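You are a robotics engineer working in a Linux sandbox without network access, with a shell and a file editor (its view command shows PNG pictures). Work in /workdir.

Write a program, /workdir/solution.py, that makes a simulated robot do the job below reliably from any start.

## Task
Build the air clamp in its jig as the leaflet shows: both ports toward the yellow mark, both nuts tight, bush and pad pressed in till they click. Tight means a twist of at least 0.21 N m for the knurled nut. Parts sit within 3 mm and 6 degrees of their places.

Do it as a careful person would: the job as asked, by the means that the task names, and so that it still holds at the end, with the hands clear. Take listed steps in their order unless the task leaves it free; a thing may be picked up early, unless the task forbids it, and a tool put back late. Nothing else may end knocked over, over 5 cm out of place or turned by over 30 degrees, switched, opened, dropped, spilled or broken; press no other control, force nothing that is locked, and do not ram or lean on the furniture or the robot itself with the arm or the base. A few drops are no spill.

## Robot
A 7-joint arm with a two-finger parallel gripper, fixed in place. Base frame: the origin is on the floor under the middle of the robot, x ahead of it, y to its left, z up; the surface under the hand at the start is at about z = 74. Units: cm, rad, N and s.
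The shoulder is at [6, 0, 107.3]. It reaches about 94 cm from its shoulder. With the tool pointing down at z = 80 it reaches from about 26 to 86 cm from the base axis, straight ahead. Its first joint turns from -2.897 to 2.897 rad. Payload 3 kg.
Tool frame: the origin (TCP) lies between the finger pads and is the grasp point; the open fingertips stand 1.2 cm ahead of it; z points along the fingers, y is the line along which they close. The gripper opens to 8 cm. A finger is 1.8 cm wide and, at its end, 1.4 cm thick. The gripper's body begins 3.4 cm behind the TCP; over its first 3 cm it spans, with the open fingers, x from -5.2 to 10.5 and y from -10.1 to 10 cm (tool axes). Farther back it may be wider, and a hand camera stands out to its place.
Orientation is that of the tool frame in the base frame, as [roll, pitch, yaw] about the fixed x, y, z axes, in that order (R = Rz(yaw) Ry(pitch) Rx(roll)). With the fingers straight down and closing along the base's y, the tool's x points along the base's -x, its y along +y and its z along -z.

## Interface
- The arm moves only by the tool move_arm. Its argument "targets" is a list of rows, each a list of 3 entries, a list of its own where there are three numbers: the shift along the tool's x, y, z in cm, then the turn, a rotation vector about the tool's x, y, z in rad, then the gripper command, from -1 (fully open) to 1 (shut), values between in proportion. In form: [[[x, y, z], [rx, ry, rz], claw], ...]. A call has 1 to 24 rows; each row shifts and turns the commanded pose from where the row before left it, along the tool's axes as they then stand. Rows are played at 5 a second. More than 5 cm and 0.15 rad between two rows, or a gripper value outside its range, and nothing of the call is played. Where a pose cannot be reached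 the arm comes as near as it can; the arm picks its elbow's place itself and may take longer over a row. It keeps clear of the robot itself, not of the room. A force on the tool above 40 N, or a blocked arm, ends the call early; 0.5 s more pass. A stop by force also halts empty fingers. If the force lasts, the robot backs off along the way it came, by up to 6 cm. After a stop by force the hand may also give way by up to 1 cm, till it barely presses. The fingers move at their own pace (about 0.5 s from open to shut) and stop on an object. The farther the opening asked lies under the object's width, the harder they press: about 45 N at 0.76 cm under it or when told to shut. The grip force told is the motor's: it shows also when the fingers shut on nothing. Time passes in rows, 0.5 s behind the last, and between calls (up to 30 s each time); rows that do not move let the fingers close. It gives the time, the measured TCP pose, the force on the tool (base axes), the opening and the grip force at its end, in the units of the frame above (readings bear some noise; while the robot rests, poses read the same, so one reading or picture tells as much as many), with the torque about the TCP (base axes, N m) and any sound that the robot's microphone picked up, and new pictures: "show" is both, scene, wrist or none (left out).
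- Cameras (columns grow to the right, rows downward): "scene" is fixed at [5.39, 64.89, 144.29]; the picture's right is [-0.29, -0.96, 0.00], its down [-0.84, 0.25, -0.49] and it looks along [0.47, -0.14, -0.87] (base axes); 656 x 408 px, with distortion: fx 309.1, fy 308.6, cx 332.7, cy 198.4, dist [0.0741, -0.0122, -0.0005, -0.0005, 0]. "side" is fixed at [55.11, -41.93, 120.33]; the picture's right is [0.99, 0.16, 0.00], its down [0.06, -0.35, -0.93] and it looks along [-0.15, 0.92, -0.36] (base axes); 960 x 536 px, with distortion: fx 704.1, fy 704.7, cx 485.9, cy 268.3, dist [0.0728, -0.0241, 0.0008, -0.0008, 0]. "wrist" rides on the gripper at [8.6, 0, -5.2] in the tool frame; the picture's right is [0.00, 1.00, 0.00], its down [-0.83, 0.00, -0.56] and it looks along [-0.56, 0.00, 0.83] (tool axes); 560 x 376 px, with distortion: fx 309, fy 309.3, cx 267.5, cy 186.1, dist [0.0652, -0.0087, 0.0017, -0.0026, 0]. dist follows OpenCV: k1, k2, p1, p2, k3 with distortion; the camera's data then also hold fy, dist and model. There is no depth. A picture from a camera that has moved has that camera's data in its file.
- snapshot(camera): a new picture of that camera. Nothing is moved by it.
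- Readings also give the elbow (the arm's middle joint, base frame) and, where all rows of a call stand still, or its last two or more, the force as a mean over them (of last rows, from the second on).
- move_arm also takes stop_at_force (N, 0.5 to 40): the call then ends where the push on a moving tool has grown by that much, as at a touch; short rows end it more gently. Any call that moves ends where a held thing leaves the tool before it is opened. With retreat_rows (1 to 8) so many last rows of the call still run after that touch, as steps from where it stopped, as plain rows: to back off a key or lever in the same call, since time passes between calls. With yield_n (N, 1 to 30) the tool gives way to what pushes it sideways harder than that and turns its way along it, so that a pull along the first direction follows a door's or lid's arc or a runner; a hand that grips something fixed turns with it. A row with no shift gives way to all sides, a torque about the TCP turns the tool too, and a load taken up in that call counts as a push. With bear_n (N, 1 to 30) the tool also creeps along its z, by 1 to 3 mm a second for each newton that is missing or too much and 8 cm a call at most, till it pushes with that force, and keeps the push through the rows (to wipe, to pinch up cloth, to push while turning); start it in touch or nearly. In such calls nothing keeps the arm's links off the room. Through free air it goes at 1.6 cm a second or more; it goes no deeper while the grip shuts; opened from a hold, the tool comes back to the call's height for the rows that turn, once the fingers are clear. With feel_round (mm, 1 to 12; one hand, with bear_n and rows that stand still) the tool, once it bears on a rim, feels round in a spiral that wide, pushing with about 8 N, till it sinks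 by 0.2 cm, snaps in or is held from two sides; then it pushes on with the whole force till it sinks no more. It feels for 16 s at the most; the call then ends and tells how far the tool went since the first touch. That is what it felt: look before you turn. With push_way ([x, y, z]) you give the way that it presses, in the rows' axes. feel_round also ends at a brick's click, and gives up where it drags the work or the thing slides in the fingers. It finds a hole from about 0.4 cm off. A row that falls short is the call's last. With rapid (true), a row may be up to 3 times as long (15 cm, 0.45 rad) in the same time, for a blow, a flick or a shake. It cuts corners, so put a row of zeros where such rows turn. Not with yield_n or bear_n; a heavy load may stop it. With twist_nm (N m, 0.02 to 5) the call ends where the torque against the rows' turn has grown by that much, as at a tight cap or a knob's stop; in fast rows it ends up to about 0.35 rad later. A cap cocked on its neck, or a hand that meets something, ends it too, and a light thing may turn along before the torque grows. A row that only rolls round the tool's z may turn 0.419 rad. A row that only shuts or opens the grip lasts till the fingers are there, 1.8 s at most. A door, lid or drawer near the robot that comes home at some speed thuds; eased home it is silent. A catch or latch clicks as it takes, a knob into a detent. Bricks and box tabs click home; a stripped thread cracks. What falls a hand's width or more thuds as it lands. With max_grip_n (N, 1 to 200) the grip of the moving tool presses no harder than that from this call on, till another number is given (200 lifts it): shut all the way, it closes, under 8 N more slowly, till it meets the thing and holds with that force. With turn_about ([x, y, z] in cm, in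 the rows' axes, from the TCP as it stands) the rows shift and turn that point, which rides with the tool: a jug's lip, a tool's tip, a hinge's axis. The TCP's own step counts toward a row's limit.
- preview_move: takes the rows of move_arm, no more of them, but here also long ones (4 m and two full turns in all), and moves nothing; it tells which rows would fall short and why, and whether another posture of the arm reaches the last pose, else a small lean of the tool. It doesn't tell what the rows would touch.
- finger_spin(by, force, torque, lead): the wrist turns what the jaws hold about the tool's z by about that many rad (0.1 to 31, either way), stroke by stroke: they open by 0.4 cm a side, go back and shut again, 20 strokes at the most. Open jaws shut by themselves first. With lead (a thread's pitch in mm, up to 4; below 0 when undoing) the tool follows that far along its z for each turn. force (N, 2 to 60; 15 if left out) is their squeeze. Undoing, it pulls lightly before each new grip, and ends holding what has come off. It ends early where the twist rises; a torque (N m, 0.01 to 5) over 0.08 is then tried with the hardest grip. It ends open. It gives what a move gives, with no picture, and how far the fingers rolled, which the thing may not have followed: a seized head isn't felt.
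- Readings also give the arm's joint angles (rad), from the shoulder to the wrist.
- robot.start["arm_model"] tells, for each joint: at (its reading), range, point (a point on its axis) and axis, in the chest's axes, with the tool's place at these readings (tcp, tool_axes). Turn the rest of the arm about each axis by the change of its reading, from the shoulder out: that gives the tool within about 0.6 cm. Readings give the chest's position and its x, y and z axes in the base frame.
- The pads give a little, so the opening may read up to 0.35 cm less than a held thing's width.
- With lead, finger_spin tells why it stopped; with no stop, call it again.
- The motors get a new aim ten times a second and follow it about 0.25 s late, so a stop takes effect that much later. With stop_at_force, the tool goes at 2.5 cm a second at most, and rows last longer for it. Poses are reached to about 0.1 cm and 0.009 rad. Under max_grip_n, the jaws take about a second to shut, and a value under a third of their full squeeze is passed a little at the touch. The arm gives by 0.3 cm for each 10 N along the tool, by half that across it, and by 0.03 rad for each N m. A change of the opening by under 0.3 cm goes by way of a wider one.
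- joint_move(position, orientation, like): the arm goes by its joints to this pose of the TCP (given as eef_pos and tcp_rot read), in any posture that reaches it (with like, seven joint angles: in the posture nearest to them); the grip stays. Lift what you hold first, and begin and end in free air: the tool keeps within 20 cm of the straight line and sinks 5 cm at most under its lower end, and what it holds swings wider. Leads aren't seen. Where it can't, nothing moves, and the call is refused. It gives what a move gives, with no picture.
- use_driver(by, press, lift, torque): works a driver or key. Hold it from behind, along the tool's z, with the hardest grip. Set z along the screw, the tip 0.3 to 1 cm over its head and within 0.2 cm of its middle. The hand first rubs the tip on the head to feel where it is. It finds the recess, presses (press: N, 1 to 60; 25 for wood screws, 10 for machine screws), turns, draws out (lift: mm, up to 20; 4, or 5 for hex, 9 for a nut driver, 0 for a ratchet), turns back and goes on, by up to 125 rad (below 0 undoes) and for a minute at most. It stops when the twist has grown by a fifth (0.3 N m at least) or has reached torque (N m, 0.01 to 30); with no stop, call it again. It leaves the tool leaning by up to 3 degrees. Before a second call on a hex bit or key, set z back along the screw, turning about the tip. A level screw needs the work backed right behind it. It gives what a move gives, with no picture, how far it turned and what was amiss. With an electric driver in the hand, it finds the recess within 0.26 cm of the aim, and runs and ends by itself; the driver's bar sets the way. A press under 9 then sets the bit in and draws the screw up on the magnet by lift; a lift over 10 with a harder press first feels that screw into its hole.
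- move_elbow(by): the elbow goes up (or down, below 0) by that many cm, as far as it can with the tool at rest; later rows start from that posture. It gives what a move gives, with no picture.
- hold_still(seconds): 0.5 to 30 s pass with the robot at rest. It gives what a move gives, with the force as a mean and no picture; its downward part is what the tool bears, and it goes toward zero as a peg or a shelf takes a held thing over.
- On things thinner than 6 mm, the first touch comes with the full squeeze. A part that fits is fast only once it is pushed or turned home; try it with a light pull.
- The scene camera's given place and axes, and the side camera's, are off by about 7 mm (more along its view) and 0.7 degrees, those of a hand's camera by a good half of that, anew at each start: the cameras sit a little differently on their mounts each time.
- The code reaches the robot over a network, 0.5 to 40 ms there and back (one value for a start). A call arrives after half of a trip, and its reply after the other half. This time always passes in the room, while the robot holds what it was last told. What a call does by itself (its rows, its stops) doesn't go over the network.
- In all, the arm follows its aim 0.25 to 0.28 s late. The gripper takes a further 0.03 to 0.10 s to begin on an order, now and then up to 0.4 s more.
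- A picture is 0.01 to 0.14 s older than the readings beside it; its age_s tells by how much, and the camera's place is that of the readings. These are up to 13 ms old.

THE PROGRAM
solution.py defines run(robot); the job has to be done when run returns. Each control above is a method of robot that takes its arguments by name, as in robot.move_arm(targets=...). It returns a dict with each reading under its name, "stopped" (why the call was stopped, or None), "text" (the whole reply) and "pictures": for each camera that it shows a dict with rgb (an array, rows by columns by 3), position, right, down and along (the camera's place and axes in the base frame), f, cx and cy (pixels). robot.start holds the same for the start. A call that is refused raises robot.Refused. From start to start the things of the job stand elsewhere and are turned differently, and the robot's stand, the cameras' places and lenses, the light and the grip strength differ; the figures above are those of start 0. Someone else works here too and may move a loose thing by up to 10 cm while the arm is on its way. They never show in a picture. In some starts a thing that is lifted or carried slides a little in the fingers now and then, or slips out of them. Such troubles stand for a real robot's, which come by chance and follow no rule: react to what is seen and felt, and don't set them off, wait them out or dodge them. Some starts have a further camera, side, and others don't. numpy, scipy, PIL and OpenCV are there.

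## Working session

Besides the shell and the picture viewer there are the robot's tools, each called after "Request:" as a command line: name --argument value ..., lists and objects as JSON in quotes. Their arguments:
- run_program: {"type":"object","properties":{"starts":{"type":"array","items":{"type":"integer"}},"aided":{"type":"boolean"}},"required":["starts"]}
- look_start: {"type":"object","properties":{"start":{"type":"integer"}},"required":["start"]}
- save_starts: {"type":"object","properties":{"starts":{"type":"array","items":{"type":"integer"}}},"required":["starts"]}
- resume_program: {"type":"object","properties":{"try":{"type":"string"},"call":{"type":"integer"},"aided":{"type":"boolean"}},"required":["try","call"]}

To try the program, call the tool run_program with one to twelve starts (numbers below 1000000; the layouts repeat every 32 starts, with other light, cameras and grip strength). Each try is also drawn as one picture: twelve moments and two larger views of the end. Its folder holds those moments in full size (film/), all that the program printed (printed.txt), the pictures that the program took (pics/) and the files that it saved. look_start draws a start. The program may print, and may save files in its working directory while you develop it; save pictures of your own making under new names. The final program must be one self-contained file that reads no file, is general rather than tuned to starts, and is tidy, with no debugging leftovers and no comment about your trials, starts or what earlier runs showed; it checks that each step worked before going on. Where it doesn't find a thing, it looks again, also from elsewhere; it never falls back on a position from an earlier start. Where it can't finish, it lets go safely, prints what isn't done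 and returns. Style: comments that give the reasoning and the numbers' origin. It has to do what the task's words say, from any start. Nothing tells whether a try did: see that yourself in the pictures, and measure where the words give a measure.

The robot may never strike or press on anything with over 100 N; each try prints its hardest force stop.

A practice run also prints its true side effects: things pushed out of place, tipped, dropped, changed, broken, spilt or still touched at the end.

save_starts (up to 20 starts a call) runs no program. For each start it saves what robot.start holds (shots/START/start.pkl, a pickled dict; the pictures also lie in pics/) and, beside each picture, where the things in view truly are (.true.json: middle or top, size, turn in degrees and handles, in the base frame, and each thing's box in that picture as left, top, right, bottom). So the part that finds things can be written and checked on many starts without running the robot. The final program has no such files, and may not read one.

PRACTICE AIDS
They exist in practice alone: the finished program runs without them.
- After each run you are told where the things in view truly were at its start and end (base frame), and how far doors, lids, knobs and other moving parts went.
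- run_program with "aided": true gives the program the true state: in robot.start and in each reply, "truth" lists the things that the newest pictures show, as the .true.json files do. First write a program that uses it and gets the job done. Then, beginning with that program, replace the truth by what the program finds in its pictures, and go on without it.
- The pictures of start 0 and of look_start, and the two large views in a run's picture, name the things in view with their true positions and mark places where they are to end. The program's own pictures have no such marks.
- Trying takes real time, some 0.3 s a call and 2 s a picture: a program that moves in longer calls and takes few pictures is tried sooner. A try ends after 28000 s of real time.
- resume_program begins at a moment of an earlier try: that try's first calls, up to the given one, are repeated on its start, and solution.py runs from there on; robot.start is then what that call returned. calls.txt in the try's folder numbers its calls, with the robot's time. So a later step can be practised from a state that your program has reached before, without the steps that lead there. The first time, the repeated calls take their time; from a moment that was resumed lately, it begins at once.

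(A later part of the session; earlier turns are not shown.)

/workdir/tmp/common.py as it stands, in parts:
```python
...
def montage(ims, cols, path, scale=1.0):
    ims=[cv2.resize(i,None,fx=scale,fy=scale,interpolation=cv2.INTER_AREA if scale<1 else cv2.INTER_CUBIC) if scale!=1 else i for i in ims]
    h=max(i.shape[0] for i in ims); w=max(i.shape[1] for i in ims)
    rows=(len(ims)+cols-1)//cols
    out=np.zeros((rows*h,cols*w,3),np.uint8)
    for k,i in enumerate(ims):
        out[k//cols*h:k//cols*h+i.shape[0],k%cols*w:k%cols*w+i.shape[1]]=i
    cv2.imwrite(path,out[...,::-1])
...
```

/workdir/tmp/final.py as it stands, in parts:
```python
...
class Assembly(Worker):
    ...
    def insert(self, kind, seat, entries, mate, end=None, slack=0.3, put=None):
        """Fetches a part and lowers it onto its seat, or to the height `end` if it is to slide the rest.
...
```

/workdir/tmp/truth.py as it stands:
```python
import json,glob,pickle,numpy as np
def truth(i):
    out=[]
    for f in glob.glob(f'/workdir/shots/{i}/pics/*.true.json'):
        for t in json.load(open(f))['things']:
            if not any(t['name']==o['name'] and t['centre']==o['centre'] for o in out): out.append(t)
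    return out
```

Request:
run_program --starts '[148,149,150,151,152,153,154,155,156,157,158,159]'

```text
start 148: the program ran to its end; ended at 961 s after 489 calls; force stops 0; side effects: none; picture: runs/042_start148/film.png
truly, at the start (base frame, cm): rear end block middle [44.1, 59.7, 80.6], turned -36.0 degrees; buffer ring middle [52.4, 27.7, 74.4], turned -162.0 degrees; cylinder barrel middle [23.7, 63.1, 78.0], turned 12.0 degrees; piston rod middle [26.7, 51.0, 80.3], turned 35.0 degrees; stroke spacer middle [65.4, 33.9, 75.0], turned 123.0 degrees; buffer ring middle [52.4, 20.3, 74.4], turned -139.0 degrees; front end block middle [77.0, 29.2, 75.3], turned -55.0 degrees; flat washer middle [61.9, 47.1, 76.0], turned -49.0 degrees; flat washer middle [64.8, 43.8, 76.0], turned -49.0 degrees; rod bush middle [35.8, 49.0, 75.1], turned -141.0 degrees; pressure pad middle [67.6, 17.0, 75.0], turned 93.0 degrees; knurled nut middle [39.1, 33.1, 74.9], turned -158.0 degrees; knurled nut middle [60.5, 36.9, 74.9], turned 114.0 degrees
truly, at the end (base frame, cm): rear end block middle [49.3, 41.5, 81.6], turned -45.0 degrees; buffer ring middle [49.9, 42.0, 82.4], turned -149.0 degrees; cylinder barrel middle [49.9, 42.1, 81.0], turned -14.0 degrees; piston rod middle [50.0, 42.1, 84.7], turned 12.0 degrees; stroke spacer middle [49.9, 42.1, 81.0], turned 106.0 degrees; buffer ring middle [49.9, 42.1, 78.0], turned 55.0 degrees; front end block middle [49.4, 41.5, 85.7], turned -45.0 degrees; flat washer middle [53.0, 39.0, 87.2], turned -20.0 degrees; flat washer middle [46.9, 45.2, 87.2], turned -98.0 degrees; rod bush middle [50.0, 42.1, 86.8], turned -157.0 degrees; pressure pad middle [50.0, 42.1, 91.0], turned 119.0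 degrees; knurled nut middle [46.8, 45.2, 88.3], turned -69.0 degrees; knurled nut middle [53.0, 38.9, 88.3], turned 151.0 degrees; washer holder middle [63.3, 45.4, 75.2], turned -48.0 degrees; leaflet middle [65.8, 68.2, 87.3], turned -37.0 degrees
truly, parts that move: top tool cabinet drawer slides from 0 (shut) to 375 (open) mm: 0 at the start, 0 to 0 on the way, 0 at the end

start 149: the program ran to its end; ended at 1073 s after 518 calls; force stops 0; side effects: none; picture: runs/042_start149/film.png
truly, at the start (base frame, cm): rear end block middle [42.0, 48.2, 80.6], turned -22.0 degrees; buffer ring middle [29.0, 55.1, 74.4], turned 165.0 degrees; cylinder barrel middle [62.5, 26.2, 78.0], turned 48.0 degrees; piston rod middle [53.8, 56.5, 80.3], turned 74.0 degrees; stroke spacer middle [54.1, 21.0, 75.0], turned 167.0 degrees; buffer ring middle [34.5, 41.9, 74.4], turned -55.0 degrees; front end block middle [82.5, 25.4, 75.3], turned 163.0 degrees; flat washer middle [77.0, 45.8, 76.0], turned -41.0 degrees; flat washer middle [80.4, 42.9, 76.0], turned -41.0 degrees; rod bush middle [55.3, 35.7, 75.1], turned -114.0 degrees; pressure pad middle [72.9, 41.9, 75.0], turned 14.0 degrees; knurled nut middle [58.7, 31.1, 74.9], turned -133.0 degrees; knurled nut middle [71.2, 20.5, 74.9], turned 65.0 degrees
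truly, at the end (base frame, cm): rear end block middle [63.4, 41.5, 81.6], turned -45.0 degrees; buffer ring middle [63.9, 42.1, 82.4], turned 129.0 degrees; cylinder barrel middle [63.9, 42.1, 81.0], turned 67.0 degrees; piston rod middle [63.9, 42.1, 84.7], turned 58.0 degrees; stroke spacer middle [63.9, 42.1, 81.0], turned -179.0 degrees; buffer ring middle [63.9, 42.1, 78.0], turned 80.0 degrees; front end block middle [63.3, 41.5, 85.7], turned -45.0 degrees; flat washer middle [60.9, 45.2, 87.2], turned -45.0 degrees; flat washer middle [67.0, 39.0, 87.2], turned -171.0 degrees; rod bush middle [63.9, 42.1, 86.8], turned -65.0 degrees; pressure pad middle [63.9, 42.1, 91.0], turned 49.0 degrees; knurled nut middle [60.9, 45.2, 88.3], turned -44.0 degrees; knurled nut middle [67.1, 39.0, 88.3], turned 167.0 degrees; washer holder middle [78.7, 44.3, 75.2], turned -40.0 degrees; leaflet middle [88.9, 60.6, 87.3], turned -43.0 degrees

start 150: the program ran to its end; ended at 1079 s after 525 calls; force stops 0; side effects: none; picture: runs/042_start150/film.png
truly, at the start (base frame, cm): rear end block middle [12.0, 48.9, 80.6], turned -146.0 degrees; buffer ring middle [27.1, 56.4, 74.4], turned 108.0 degrees; cylinder barrel middle [27.8, 66.8, 78.0], turned 78.0 degrees; piston rod middle [35.4, 54.3, 80.3], turned 9.0 degrees; stroke spacer middle [59.3, 39.3, 75.0], turned 50.0 degrees; buffer ring middle [49.2, 21.2, 74.4], turned -101.0 degrees; front end block middle [77.2, 36.5, 75.3], turned 61.0 degrees; flat washer middle [49.6, 52.2, 76.0], turned -57.0 degrees; flat washer middle [52.0, 48.5, 76.0], turned -57.0 degrees; rod bush middle [26.1, 47.1, 75.1], turned 92.0 degrees; pressure pad middle [27.9, 38.0, 75.0], turned -68.0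 degrees; knurled nut middle [54.7, 35.7, 74.9], turned -72.0 degrees; knurled nut middle [29.2, 22.9, 74.9], turned -170.0 degrees
truly, at the end (base frame, cm): rear end block middle [42.2, 41.5, 81.6], turned -46.0 degrees; buffer ring middle [42.8, 42.0, 82.4], turned 80.0 degrees; cylinder barrel middle [42.8, 42.1, 81.0], turned 83.0 degrees; piston rod middle [42.8, 42.1, 84.7], turned 3.0 degrees; stroke spacer middle [42.8, 42.0, 81.0], turned 72.0 degrees; buffer ring middle [42.8, 42.1, 78.0], turned -95.0 degrees; front end block middle [42.2, 41.5, 85.7], turned -46.0 degrees; flat washer middle [39.7, 45.2, 87.2], turned -55.0 degrees; flat washer middle [45.9, 38.9, 87.2], turned -151.0 degrees; rod bush middle [42.8, 42.1, 86.8], turned 66.0 degrees; pressure pad middle [42.8, 42.1, 91.0], turned -42.0 degrees; knurled nut middle [45.9, 38.9, 88.3], turned -5.0 degrees; knurled nut middle [39.7, 45.2, 88.3], turned -111.0 degrees; washer holder middle [50.7, 50.3, 75.2], turned -57.0 degrees; leaflet middle [62.4, 64.4, 87.3], turned -49.0 degrees

start 151: the program ran to its end; ended at 1037 s after 507 calls; force stops 0; side effects: none; picture: runs/042_start151/film.png
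truly, at the start (base frame, cm): rear end block middle [36.5, 59.1, 80.6], turned -7.0 degrees; buffer ring middle [64.2, 25.8, 74.4], turned -46.0 degrees; cylinder barrel middle [47.6, 53.6, 78.0], turned -108.0 degrees; piston rod middle [38.4, 45.3, 80.3], turned -84.0 degrees; stroke spacer middle [36.0, 33.1, 75.0], turned 77.0 degrees; buffer ring middle [43.3, 30.1, 74.4], turned -154.0 degrees; front end block middle [69.6, 18.3, 75.3], turned -32.0 degrees; flat washer middle [69.6, 44.2, 76.0], turned -40.0 degrees; flat washer middle [73.0, 41.4, 76.0], turned -40.0 degrees; rod bush middle [52.0, 28.8, 75.1], turned -10.0 degrees; pressure pad middle [54.6, 20.2, 75.0], turned 140.0 degrees; knurled nut middle [72.9, 26.5, 74.9], turned -54.0 degrees; knurled nut middle [66.9, 32.0, 74.9], turned -24.0 degrees
truly, at the end (base frame, cm): rear end block middle [56.4, 41.5, 81.6], turned -45.0 degrees; buffer ring middle [57.0, 42.1, 82.4], turned -74.0 degrees; cylinder barrel middle [57.0, 42.1, 81.0], turned -118.0 degrees; piston rod middle [57.0, 42.0, 84.7], turned -102.0 degrees; stroke spacer middle [57.0, 42.0, 81.0], turned 60.0 degrees; buffer ring middle [57.0, 42.1, 78.0], turned -121.0 degrees; front end block middle [56.4, 41.5, 85.7], turned -46.0 degrees; flat washer middle [53.9, 45.2, 87.2], turned -121.0 degrees; flat washer middle [60.1, 38.9, 87.2], turned 5.0 degrees; rod bush middle [57.0, 42.0, 86.8], turned -5.0 degrees; pressure pad middle [57.0, 42.0, 91.0], turned 155.0 degrees; knurled nut middle [53.9, 45.2, 88.3], turned 24.0 degrees; knurled nut middle [60.1, 38.9, 88.3], turned 65.0 degrees; washer holder middle [71.3, 42.7, 75.2], turned -39.0 degrees; leaflet middle [68.9, 66.0, 87.3], turned -43.0 degrees

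start 152: the program ran to its end; ended at 1012 s after 511 calls; force stops 0; side effects: none; picture: runs/042_start152/film.png
truly, at the start (base frame, cm): rear end block middle [29.1, 60.7, 80.6], turned 33.0 degrees; buffer ring middle [44.5, 65.0, 74.4], turned -25.0 degrees; cylinder barrel middle [13.3, 50.3, 78.0], turned 80.0 degrees; piston rod middle [28.4, 44.0, 80.3], turned -40.0 degrees; stroke spacer middle [64.9, 51.0, 75.0], turned -154.0 degrees; buffer ring middle [39.8, 35.6, 74.4], turned -28.0 degrees; front end block middle [65.4, 30.7, 75.3], turned 79.0 degrees; flat washer middle [48.2, 57.3, 76.0], turned -53.0 degrees; flat washer middle [50.9, 53.8, 76.0], turned -53.0 degrees; rod bush middle [42.5, 27.2, 75.1], turned -12.0 degrees; pressure pad middle [49.0, 31.2, 75.0], turned 113.0 degrees; knurled nut middle [57.4, 56.1, 74.9], turned -66.0 degrees; knurled nut middle [49.8, 23.1, 74.9], turned -102.0 degrees
truly, at the end (base frame, cm): rear end block middle [45.7, 45.0, 81.6], turned -45.0 degrees; buffer ring middle [46.3, 45.5, 82.4], turned -37.0 degrees; cylinder barrel middle [46.3, 45.5, 81.0], turned 47.0 degrees; piston rod middle [46.3, 45.6, 84.7], turned -59.0 degrees; stroke spacer middle [46.3, 45.5, 81.0], turned -146.0 degrees; buffer ring middle [46.3, 45.5, 78.0], turned -7.0 degrees; front end block middle [45.7, 45.0, 85.7], turned -45.0 degrees; flat washer middle [43.2, 48.7, 87.2], turned -57.0 degrees; flat washer middle [49.4, 42.4, 87.2], turned -165.0 degrees; rod bush middle [46.3, 45.6, 86.8], turned -8.0 degrees; pressure pad middle [46.3, 45.6, 91.0], turned 121.0 degrees; knurled nut middle [49.4, 42.4, 88.3], turned 16.0 degrees; knurled nut middle [43.2, 48.7, 88.3], turned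 -16.0 degrees; washer holder middle [49.6, 55.5, 75.2], turned -53.0 degrees; leaflet middle [67.1, 70.3, 87.3], turned -45.0 degrees

start 153: the program ran to its end; ended at 1164 s after 561 calls; force stops 0; side effects: none; picture: runs/042_start153/film.png
truly, at the start (base frame, cm): rear end block middle [48.3, 53.3, 80.6], turned 140.0 degrees; buffer ring middle [57.2, 58.0, 74.4], turned 101.0 degrees; cylinder barrel middle [38.9, 33.0, 78.0], turned -24.0 degrees; piston rod middle [39.9, 48.8, 80.3], turned 178.0 degrees; stroke spacer middle [83.0, 11.4, 75.0], turned -114.0 degrees; buffer ring middle [45.5, 23.2, 74.4], turned 170.0 degrees; front end block middle [88.4, 26.6, 75.3], turned 41.0 degrees; flat washer middle [67.7, 45.8, 76.0], turned -35.0 degrees; flat washer middle [71.3, 43.3, 76.0], turned -35.0 degrees; rod bush middle [61.6, 47.9, 75.1], turned -125.0 degrees; pressure pad middle [52.2, 22.7, 75.0], turned -128.0 degrees; knurled nut middle [84.6, 35.9, 74.9], turned -167.0 degrees; knurled nut middle [77.6, 28.7, 74.9], turned -32.0 degrees
truly, at the end (base frame, cm): rear end block middle [63.4, 34.4, 81.6], turned -45.0 degrees; buffer ring middle [64.1, 35.0, 82.4], turned 98.0 degrees; cylinder barrel middle [64.0, 35.0, 81.0], turned 60.0 degrees; piston rod middle [64.1, 35.0, 84.7], turned 155.0 degrees; stroke spacer middle [64.1, 35.0, 81.0], turned -88.0 degrees; buffer ring middle [64.1, 35.0, 78.0], turned 6.0 degrees; front end block middle [63.5, 34.4, 85.7], turned -46.0 degrees; flat washer middle [67.1, 31.8, 87.2], turned 28.0 degrees; flat washer middle [61.0, 38.1, 87.2], turned -136.0 degrees; rod bush middle [64.1, 35.0, 86.8], turned -111.0 degrees; pressure pad middle [64.1,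 35.0, 91.0], turned -121.0 degrees; knurled nut middle [60.9, 38.1, 88.3], turned 177.0 degrees; knurled nut middle [67.1, 31.8, 88.3], turned 35.0 degrees; washer holder middle [69.6, 44.5, 75.2], turned -35.0 degrees; leaflet middle [89.6, 53.0, 87.3], turned -42.0 degrees
barrel: stopped on the way: stopped in row 7: the held thing left the tool; the commanded pose is now the measured one.

start 154: the program ran to its end; ended at 889 s after 436 calls; force stops 0; side effects: none; picture: runs/042_start154/film.png
truly, at the start (base frame, cm): rear end block middle [35.7, 68.3, 80.6], turned -171.0 degrees; buffer ring middle [55.1, 28.7, 74.4], turned 21.0 degrees; cylinder barrel middle [32.6, 37.5, 78.0], turned -172.0 degrees; piston rod middle [19.1, 49.0, 80.3], turned -12.0 degrees; stroke spacer middle [39.1, 54.6, 75.0], turned -82.0 degrees; buffer ring middle [47.4, 20.8, 74.4], turned 69.0 degrees; front end block middle [68.3, 26.2, 75.3], turned 39.0 degrees; flat washer middle [48.3, 55.7, 76.0], turned -40.0 degrees; flat washer middle [51.7, 52.8, 76.0], turned -40.0 degrees; rod bush middle [43.0, 35.5, 75.1], turned 76.0 degrees; pressure pad middle [44.1, 25.1, 75.0], turned 46.0 degrees; knurled nut middle [75.3, 19.8, 74.9], turned 28.0 degrees; knurled nut middle [52.0, 13.7, 74.9], turned 24.0 degrees; washer holder middle [50.0, 54.2, 75.2], turned -40.0 degrees
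truly, at the end (base frame, cm): rear end block middle [49.2, 41.5, 81.6], turned -45.0 degrees; buffer ring middle [49.8, 42.1, 82.4], turned 27.0 degrees; cylinder barrel middle [49.8, 42.1, 81.0], turned -178.0 degrees; piston rod middle [49.8, 42.1, 84.7], turned -44.0 degrees; stroke spacer middle [49.8, 42.1, 81.0], turned -97.0 degrees; buffer ring middle [49.8, 42.1, 78.0], turned -85.0 degrees; front end block middle [49.2, 41.5, 85.7], turned -45.0 degrees; flat washer middle [46.7, 45.2, 87.2], turned -45.0 degrees; flat washer middle [52.9, 39.0, 87.2], turned 28.0 degrees; rod bush middle [49.8, 42.1, 86.8], turned 122.0 degrees; pressure pad middle [49.8, 42.1, 91.0], turned 61.0 degrees; knurled nut middle [46.7, 45.2, 88.3], turned 142.0 degrees; knurled nut middle [52.9, 39.0, 88.3], turned 116.0 degrees; washer holder middle [50.0, 54.3, 75.2], turned -40.0 degrees; leaflet middle [74.6, 53.7, 87.3], turned -42.0 degrees
rear block: stopped on the way: stopped in row 3: the held thing left the tool; the commanded pose is now the measured one.

start 155: the program ran to its end; ended at 1044 s after 540 calls; force stops 0; side effects: none; picture: runs/042_start155/film.png
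truly, at the start (base frame, cm): rear end block middle [43.8, 69.0, 80.6], turned -136.0 degrees; buffer ring middle [53.6, 27.1, 74.4], turned -75.0 degrees; cylinder barrel middle [47.2, 54.5, 78.0], turned 124.0 degrees; piston rod middle [39.6, 39.6, 80.3], turned -50.0 degrees; stroke spacer middle [67.6, 33.4, 75.0], turned -52.0 degrees; buffer ring middle [33.0, 56.8, 74.4], turned -86.0 degrees; front end block middle [79.9, 30.7, 75.3], turned 38.0 degrees; flat washer middle [67.7, 46.5, 76.0], turned -63.0 degrees; flat washer middle [69.7, 42.6, 76.0], turned -63.0 degrees; rod bush middle [64.7, 54.3, 75.1], turned -137.0 degrees; pressure pad middle [33.3, 37.3, 75.0], turned 63.0 degrees; knurled nut middle [46.1, 24.8, 74.9], turned 25.0 degrees; knurled nut middle [66.1, 27.3, 74.9], turned -156.0 degrees
truly, at the end (base frame, cm): rear end block middle [56.3, 41.4, 81.6], turned -45.0 degrees; buffer ring middle [57.0, 42.0, 78.0], turned -50.0 degrees; cylinder barrel middle [56.9, 42.0, 81.0], turned 116.0 degrees; piston rod middle [56.9, 42.0, 84.7], turned -65.0 degrees; stroke spacer middle [57.0, 42.0, 81.0], turned -79.0 degrees; buffer ring middle [57.0, 42.0, 82.4], turned -151.0 degrees; front end block middle [56.4, 41.4, 85.7], turned -45.0 degrees; flat washer middle [60.1, 38.9, 87.2], turned -32.0 degrees; flat washer middle [53.9, 45.1, 87.2], turned -111.0 degrees; rod bush middle [57.0, 42.0, 86.8], turned -62.0 degrees; pressure pad middle [57.0, 42.0, 91.0], turned 41.0 degrees; knurled nut middle [53.8, 45.1, 88.3], turned 101.0 degrees; knurled nut middle [60.1, 38.9, 88.3], turned -63.0 degrees; washer holder middle [68.7, 44.5, 75.2], turned -63.0 degrees; leaflet middle [75.2, 63.8, 87.3], turned -47.0 degrees

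start 156: the program ran to its end; ended at 946 s after 475 calls; force stops 0; side effects: none; picture: runs/042_start156/film.png
truly, at the start (base frame, cm): rear end block middle [40.8, 71.1, 80.6], turned 71.0 degrees; buffer ring middle [45.3, 24.4, 74.4], turned 26.0 degrees; cylinder barrel middle [24.7, 48.1, 78.0], turned 138.0 degrees; piston rod middle [53.0, 67.2, 80.3], turned 97.0 degrees; stroke spacer middle [36.6, 48.1, 75.0], turned 91.0 degrees; buffer ring middle [25.6, 59.7, 74.4], turned -20.0 degrees; front end block middle [69.0, 30.6, 75.3], turned -150.0 degrees; flat washer middle [57.4, 60.3, 76.0], turned -48.0 degrees; flat washer middle [60.4, 57.0, 76.0], turned -48.0 degrees; rod bush middle [57.3, 35.8, 75.1], turned -63.0 degrees; pressure pad middle [41.3, 29.8, 75.0], turned 72.0 degrees; knurled nut middle [43.5, 39.3, 74.9], turned 154.0 degrees; knurled nut middle [33.0, 38.1, 74.9], turned 166.0 degrees
truly, at the end (base frame, cm): rear end block middle [49.3, 48.5, 81.6], turned -45.0 degrees; buffer ring middle [49.9, 49.1, 78.0], turned -162.0 degrees; cylinder barrel middle [49.9, 49.1, 81.0], turned 112.0 degrees; piston rod middle [49.9, 49.1, 84.7], turned 104.0 degrees; stroke spacer middle [49.9, 49.1, 81.0], turned 129.0 degrees; buffer ring middle [49.9, 49.1, 82.4], turned -45.0 degrees; front end block middle [49.3, 48.5, 85.7], turned -45.0 degrees; flat washer middle [53.0, 46.0, 87.2], turned 31.0 degrees; flat washer middle [46.8, 52.2, 87.2], turned -45.0 degrees; rod bush middle [49.9, 49.1, 86.8], turned -48.0 degrees; pressure pad middle [49.9, 49.1, 91.0], turned 77.0 degrees; knurled nut middle [53.0, 46.0, 88.3], turned -105.0 degrees; knurled nut middle [46.8, 52.2, 88.3], turned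 -141.0 degrees; washer holder middle [58.9, 58.7, 75.2], turned -48.0 degrees; leaflet middle [74.9, 66.3, 87.3], turned -47.0 degrees

start 157: the program ran to its end; ended at 1125 s after 574 calls; force stops 0; side effects: none; picture: runs/042_start157/film.png
truly, at the start (base frame, cm): rear end block middle [39.0, 63.0, 80.6], turned -57.0 degrees; buffer ring middle [50.4, 29.8, 74.4], turned 77.0 degrees; cylinder barrel middle [20.9, 47.5, 78.0], turned -162.0 degrees; piston rod middle [41.3, 29.3, 80.3], turned 8.0 degrees; stroke spacer middle [33.4, 32.2, 75.0], turned 175.0 degrees; buffer ring middle [51.1, 60.6, 74.4], turned 144.0 degrees; front end block middle [68.2, 39.4, 75.3], turned -40.0 degrees; flat washer middle [55.5, 56.1, 76.0], turned -47.0 degrees; flat washer middle [58.5, 52.9, 76.0], turned -47.0 degrees; rod bush middle [57.0, 8.2, 75.1], turned 107.0 degrees; pressure pad middle [63.6, 16.8, 75.0], turned -103.0 degrees; knurled nut middle [61.3, 28.5, 74.9], turned 109.0 degrees; knurled nut middle [79.5, 36.5, 74.9], turned -42.0 degrees; washer holder middle [57.0, 54.5, 75.2], turned -47.0 degrees
truly, at the end (base frame, cm): rear end block middle [49.3, 41.4, 81.6], turned -45.0 degrees; buffer ring middle [49.9, 42.0, 78.0], turned 91.0 degrees; cylinder barrel middle [49.9, 42.0, 81.0], turned 166.0 degrees; piston rod middle [49.9, 42.0, 84.7], turned 11.0 degrees; stroke spacer middle [49.9, 42.1, 81.0], turned 170.0 degrees; buffer ring middle [49.9, 42.0, 82.4], turned 166.0 degrees; front end block middle [49.3, 41.4, 85.7], turned -46.0 degrees; flat washer middle [46.8, 45.2, 87.2], turned -38.0 degrees; flat washer middle [53.0, 38.9, 87.2], turned -33.0 degrees; rod bush middle [49.9, 42.0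, 86.8], turned 140.0 degrees; pressure pad middle [49.9, 42.0, 91.0], turned -78.0 degrees; knurled nut middle [46.8, 45.2, 88.3], turned -157.0 degrees; knurled nut middle [53.0, 38.9, 88.3], turned 32.0 degrees; washer holder middle [57.1, 54.6, 75.2], turned -47.0 degrees; leaflet middle [65.9, 66.3, 87.3], turned -43.0 degrees

start 158: the program ran to its end; ended at 1230 s after 616 calls; force stops 0; side effects: none; picture: runs/042_start158/film.png
truly, at the start (base frame, cm): rear end block middle [48.3, 68.6, 80.6], turned -56.0 degrees; buffer ring middle [51.2, 29.3, 74.4], turned -55.0 degrees; cylinder barrel middle [39.5, 59.3, 78.0], turned -39.0 degrees; piston rod middle [28.8, 68.9, 80.3], turned -118.0 degrees; stroke spacer middle [64.2, 51.8, 75.0], turned -14.0 degrees; buffer ring middle [25.2, 49.2, 74.4], turned -64.0 degrees; front end block middle [72.2, 33.8, 75.3], turned 60.0 degrees; flat washer middle [56.5, 60.1, 76.0], turned -36.0 degrees; flat washer middle [60.1, 57.5, 76.0], turned -36.0 degrees; rod bush middle [25.8, 58.7, 75.1], turned 103.0 degrees; pressure pad middle [30.1, 45.5, 75.0], turned 180.0 degrees; knurled nut middle [59.6, 36.0, 74.9], turned 11.0 degrees; knurled nut middle [51.0, 17.9, 74.9], turned 143.0 degrees
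truly, at the end (base frame, cm): rear end block middle [49.3, 48.5, 81.6], turned -45.0 degrees; buffer ring middle [49.9, 49.1, 78.0], turned 109.0 degrees; cylinder barrel middle [49.9, 49.1, 81.0], turned -59.0 degrees; piston rod middle [49.9, 49.1, 84.7], turned -144.0 degrees; stroke spacer middle [49.9, 49.0, 81.0], turned -63.0 degrees; buffer ring middle [49.9, 49.1, 82.4], turned -112.0 degrees; front end block middle [49.3, 48.5, 85.7], turned -46.0 degrees; flat washer middle [46.8, 52.2, 87.2], turned -26.0 degrees; flat washer middle [52.9, 45.9, 87.2], turned -20.0 degrees; rod bush middle [49.9, 49.1, 86.8], turned 71.0 degrees; pressure pad middle [49.9, 49.1, 91.0], turned 163.0 degrees; knurled nut middle [53.0, 46.0, 88.3], turned 96.0 degrees; knurled nut middle [46.8, 52.3, 88.3], turned -125.0 degrees; washer holder middle [58.3, 58.7, 75.2], turned -36.0 degrees; leaflet middle [69.3, 74.5, 87.3], turned -42.0 degrees
rear block: stopped on the way: stopped in row 2: the held thing left the tool; the commanded pose is now the measured one.
bush: the bush is not where it was.

start 159: the program ran to its end; ended at 1088 s after 533 calls; force stops 0; side effects: none; picture: runs/042_start159/film.png
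truly, at the start (base frame, cm): rear end block middle [66.1, 10.2, 80.6], turned 117.0 degrees; buffer ring middle [53.7, 0.6, 74.4], turned -107.0 degrees; cylinder barrel middle [50.4, -21.1, 78.0], turned -70.0 degrees; piston rod middle [79.7, -0.9, 80.3], turned 116.0 degrees; stroke spacer middle [52.0, -32.1, 75.0], turned 60.0 degrees; buffer ring middle [68.2, -1.6, 74.4], turned -88.0 degrees; front end block middle [62.5, -39.2, 75.3], turned -118.0 degrees; flat washer middle [75.1, -10.8, 76.0], turned -66.0 degrees; flat washer middle [76.9, -14.8, 76.0], turned -66.0 degrees; rod bush middle [48.0, -43.8, 75.1], turned 73.0 degrees; pressure pad middle [47.2, -37.9, 75.0], turned 7.0 degrees; knurled nut middle [78.1, -44.1, 74.9], turned 67.0 degrees; knurled nut middle [81.6, -28.3, 74.9], turned -68.0 degrees
truly, at the end (base frame, cm): rear end block middle [64.2, -15.5, 81.6], turned -90.0 degrees; buffer ring middle [65.0, -15.5, 78.0], turned -146.0 degrees; cylinder barrel middle [65.0, -15.5, 81.0], turned -31.0 degrees; piston rod middle [65.1, -15.5, 84.7], turned 100.0 degrees; stroke spacer middle [65.1, -15.6, 81.0], turned 80.0 degrees; buffer ring middle [65.1, -15.5, 82.4], turned -150.0 degrees; front end block middle [64.2, -15.5, 85.7], turned -91.0 degrees; flat washer middle [65.0, -19.9, 87.2], turned -180.0 degrees; flat washer middle [65.1, -11.1, 87.2], turned -168.0 degrees; rod bush middle [65.1, -15.5, 86.8], turned 150.0 degrees; pressure pad middle [65.1, -15.5, 91.0], turned 36.0 degrees; knurled nut middle [65.0, -19.9, 88.3], turned 47.0 degrees; knurled nut middle [65.0, -11.1, 88.3], turned 28.0 degrees; washer holder middle [76.0, -12.8, 75.2], turned -66.0 degrees; leaflet middle [96.5, -25.3, 87.3], turned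 -92.0 degrees
barrel: the barrel is not where it was.
```

```bash
cd /workdir; ls runs/042_start154; head -5 runs/042_start154/calls.txt | cut -c1-300; grep -n "twist" runs/042_start154/calls.txt | tail -8 | cut -c1-400; grep -c -i "snap\|click" runs/042*/calls.txt; cat runs/042*/printed.txt
```

```text
calls.txt
film
film.png
pics
printed.txt
solution.py
1 1.6 s move_arm
2 3.7 s move_arm
3 5.7 s move_arm
4 8.2 s move_arm
5 10.8 s move_arm
runs/042_start148/calls.txt:0
runs/042_start149/calls.txt:0
runs/042_start150/calls.txt:0
runs/042_start151/calls.txt:0
runs/042_start152/calls.txt:0
runs/042_start153/calls.txt:0
runs/042_start154/calls.txt:0
runs/042_start155/calls.txt:0
runs/042_start156/calls.txt:0
runs/042_start157/calls.txt:0
runs/042_start158/calls.txt:0
runs/042_start159/calls.txt:0
barrel: stopped on the way: stopped in row 7: the held thing left the tool; the commanded pose is now the measured one.
rear block: stopped on the way: stopped in row 3: the held thing left the tool; the commanded pose is now the measured one.
rear block: stopped on the way: stopped in row 2: the held thing left the tool; the commanded pose is now the measured one.
bush: the bush is not where it was.
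barrel: the barrel is not where it was.
```

View /workdir/runs/042_start154/film.png

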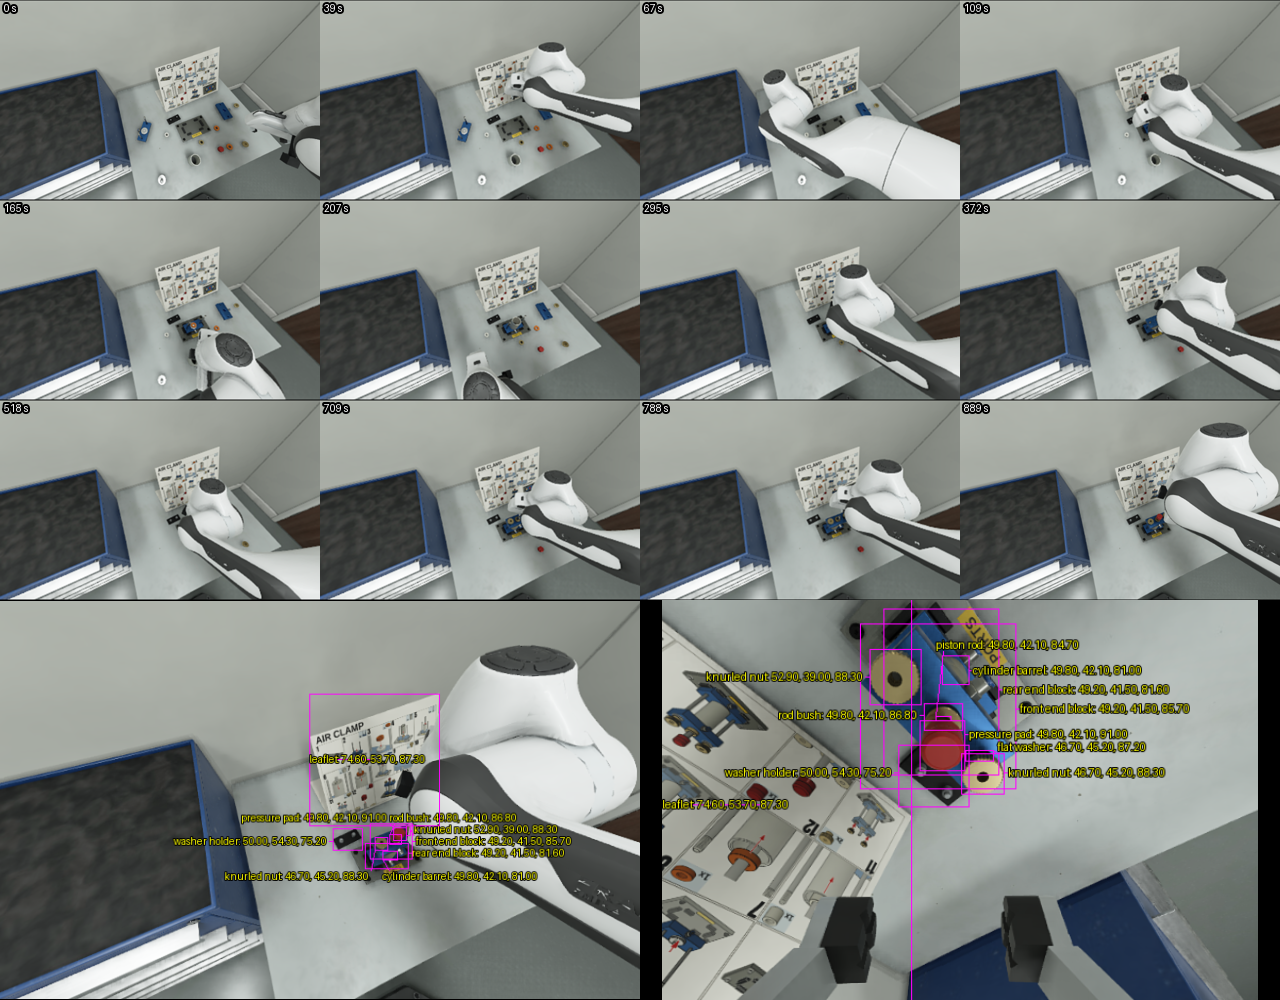

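```bash
cd /workdir; grep -h "twist_nm" runs/04[01]*/log.txt | grep -v "twist_nm': 0.15" | grep -o "twist_nm': [0-9.]*\|stopped in row [0-9]*: .*" | sed 's/stopped in row [0-9]*: //; s/aim\[.*//' | cut -c1-110 | sort | uniq -c | sort -rn | head; echo; grep -h "twist_nm" runs/041_start139/log.txt | tail -8 | sed 's/aim\[.*//; s/  */ /g' | cut -c1-220; cmp solution.py runs/042_start159/solution.py && cmp solution.py tmp/final.py && echo same
python3 - <<'E'
import sys,glob,cv2
sys.path.insert(0,'/workdir/tmp')
from common import montage
ims=[]
for d in sorted(glob.glob('/workdir/runs/042*')):
    f=sorted(glob.glob(d+'/pics/*wrist.png') or glob.glob(d+'/pics/*wrist.jpg'))
    im=cv2.imread(f[-1])[...,::-1].copy(); cv2.putText(im,d[-3:],(4,22),0,0.8,(255,0,0),2); ims.append(im)
montage(ims,4,'/workdir/tmp/o.png',0.8)
E
```

```text
    132 the torque grew by the amount asked; the commanded pose is now the measured one 
    116 twist_nm': 0.3
     18 twist_nm': 0.22

 #461 t948 move_arm 24 {'twist_nm': 0.3} -> -4.33 -0.06 89.61 F[ 2. 2. -1.] h2.95 Mz0.14 op 2.90 
 #468 t965 move_arm 24 {'twist_nm': 0.3} -> 4.42 -0.01 89.72 F[-1. -1. -0.] h-2.95 Mz0.01 op 2.87 stopped in row 17: the torque grew by the amount asked; the commanded pose is now the measured one 
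 #475 t980 move_arm 24 {'twist_nm': 0.3} -> -4.42 0.02 89.71 F[-1. 1. -1.] h-2.70 Mz0.10 op 2.87 stopped in row 13: the torque grew by the amount asked; the commanded pose is now the measured one 
 #483 t993 move_arm 24 {'twist_nm': 0.3} -> 4.46 -0.03 89.68 F[-0. 1. 1.] h-2.44 Mz0.03 op 2.87 stopped in row 7: the torque grew by the amount asked; the commanded pose is now the measured one 
 #491 t1011 move_arm 24 {'twist_nm': 0.3} -> -4.35 -0.01 89.67 F[1. 2. 1.] h2.96 Mz0.20 op 2.89 
 #498 t1025 move_arm 24 {'twist_nm': 0.3} -> 4.47 0.01 89.69 F[-1. -0. -1.] h-2.45 Mz0.06 op 2.87 stopped in row 8: the torque grew by the amount asked; the commanded pose is now the measured one 
 #505 t1036 move_arm 24 {'twist_nm': 0.22} -> -4.42 -0.06 89.72 F[-1. 1. -0.] h-2.18 Mz0.06 op 2.86 stopped in row 2: the torque grew by the amount asked; the commanded pose is now the measured one 
 #513 t1049 move_arm 24 {'twist_nm': 0.22} -> 4.45 -0.04 89.72 F[-1. -0. 1.] h-2.44 Mz-0.03 op 2.89 stopped in row 8: the torque grew by the amount asked; the commanded pose is now the measured one 
same
```

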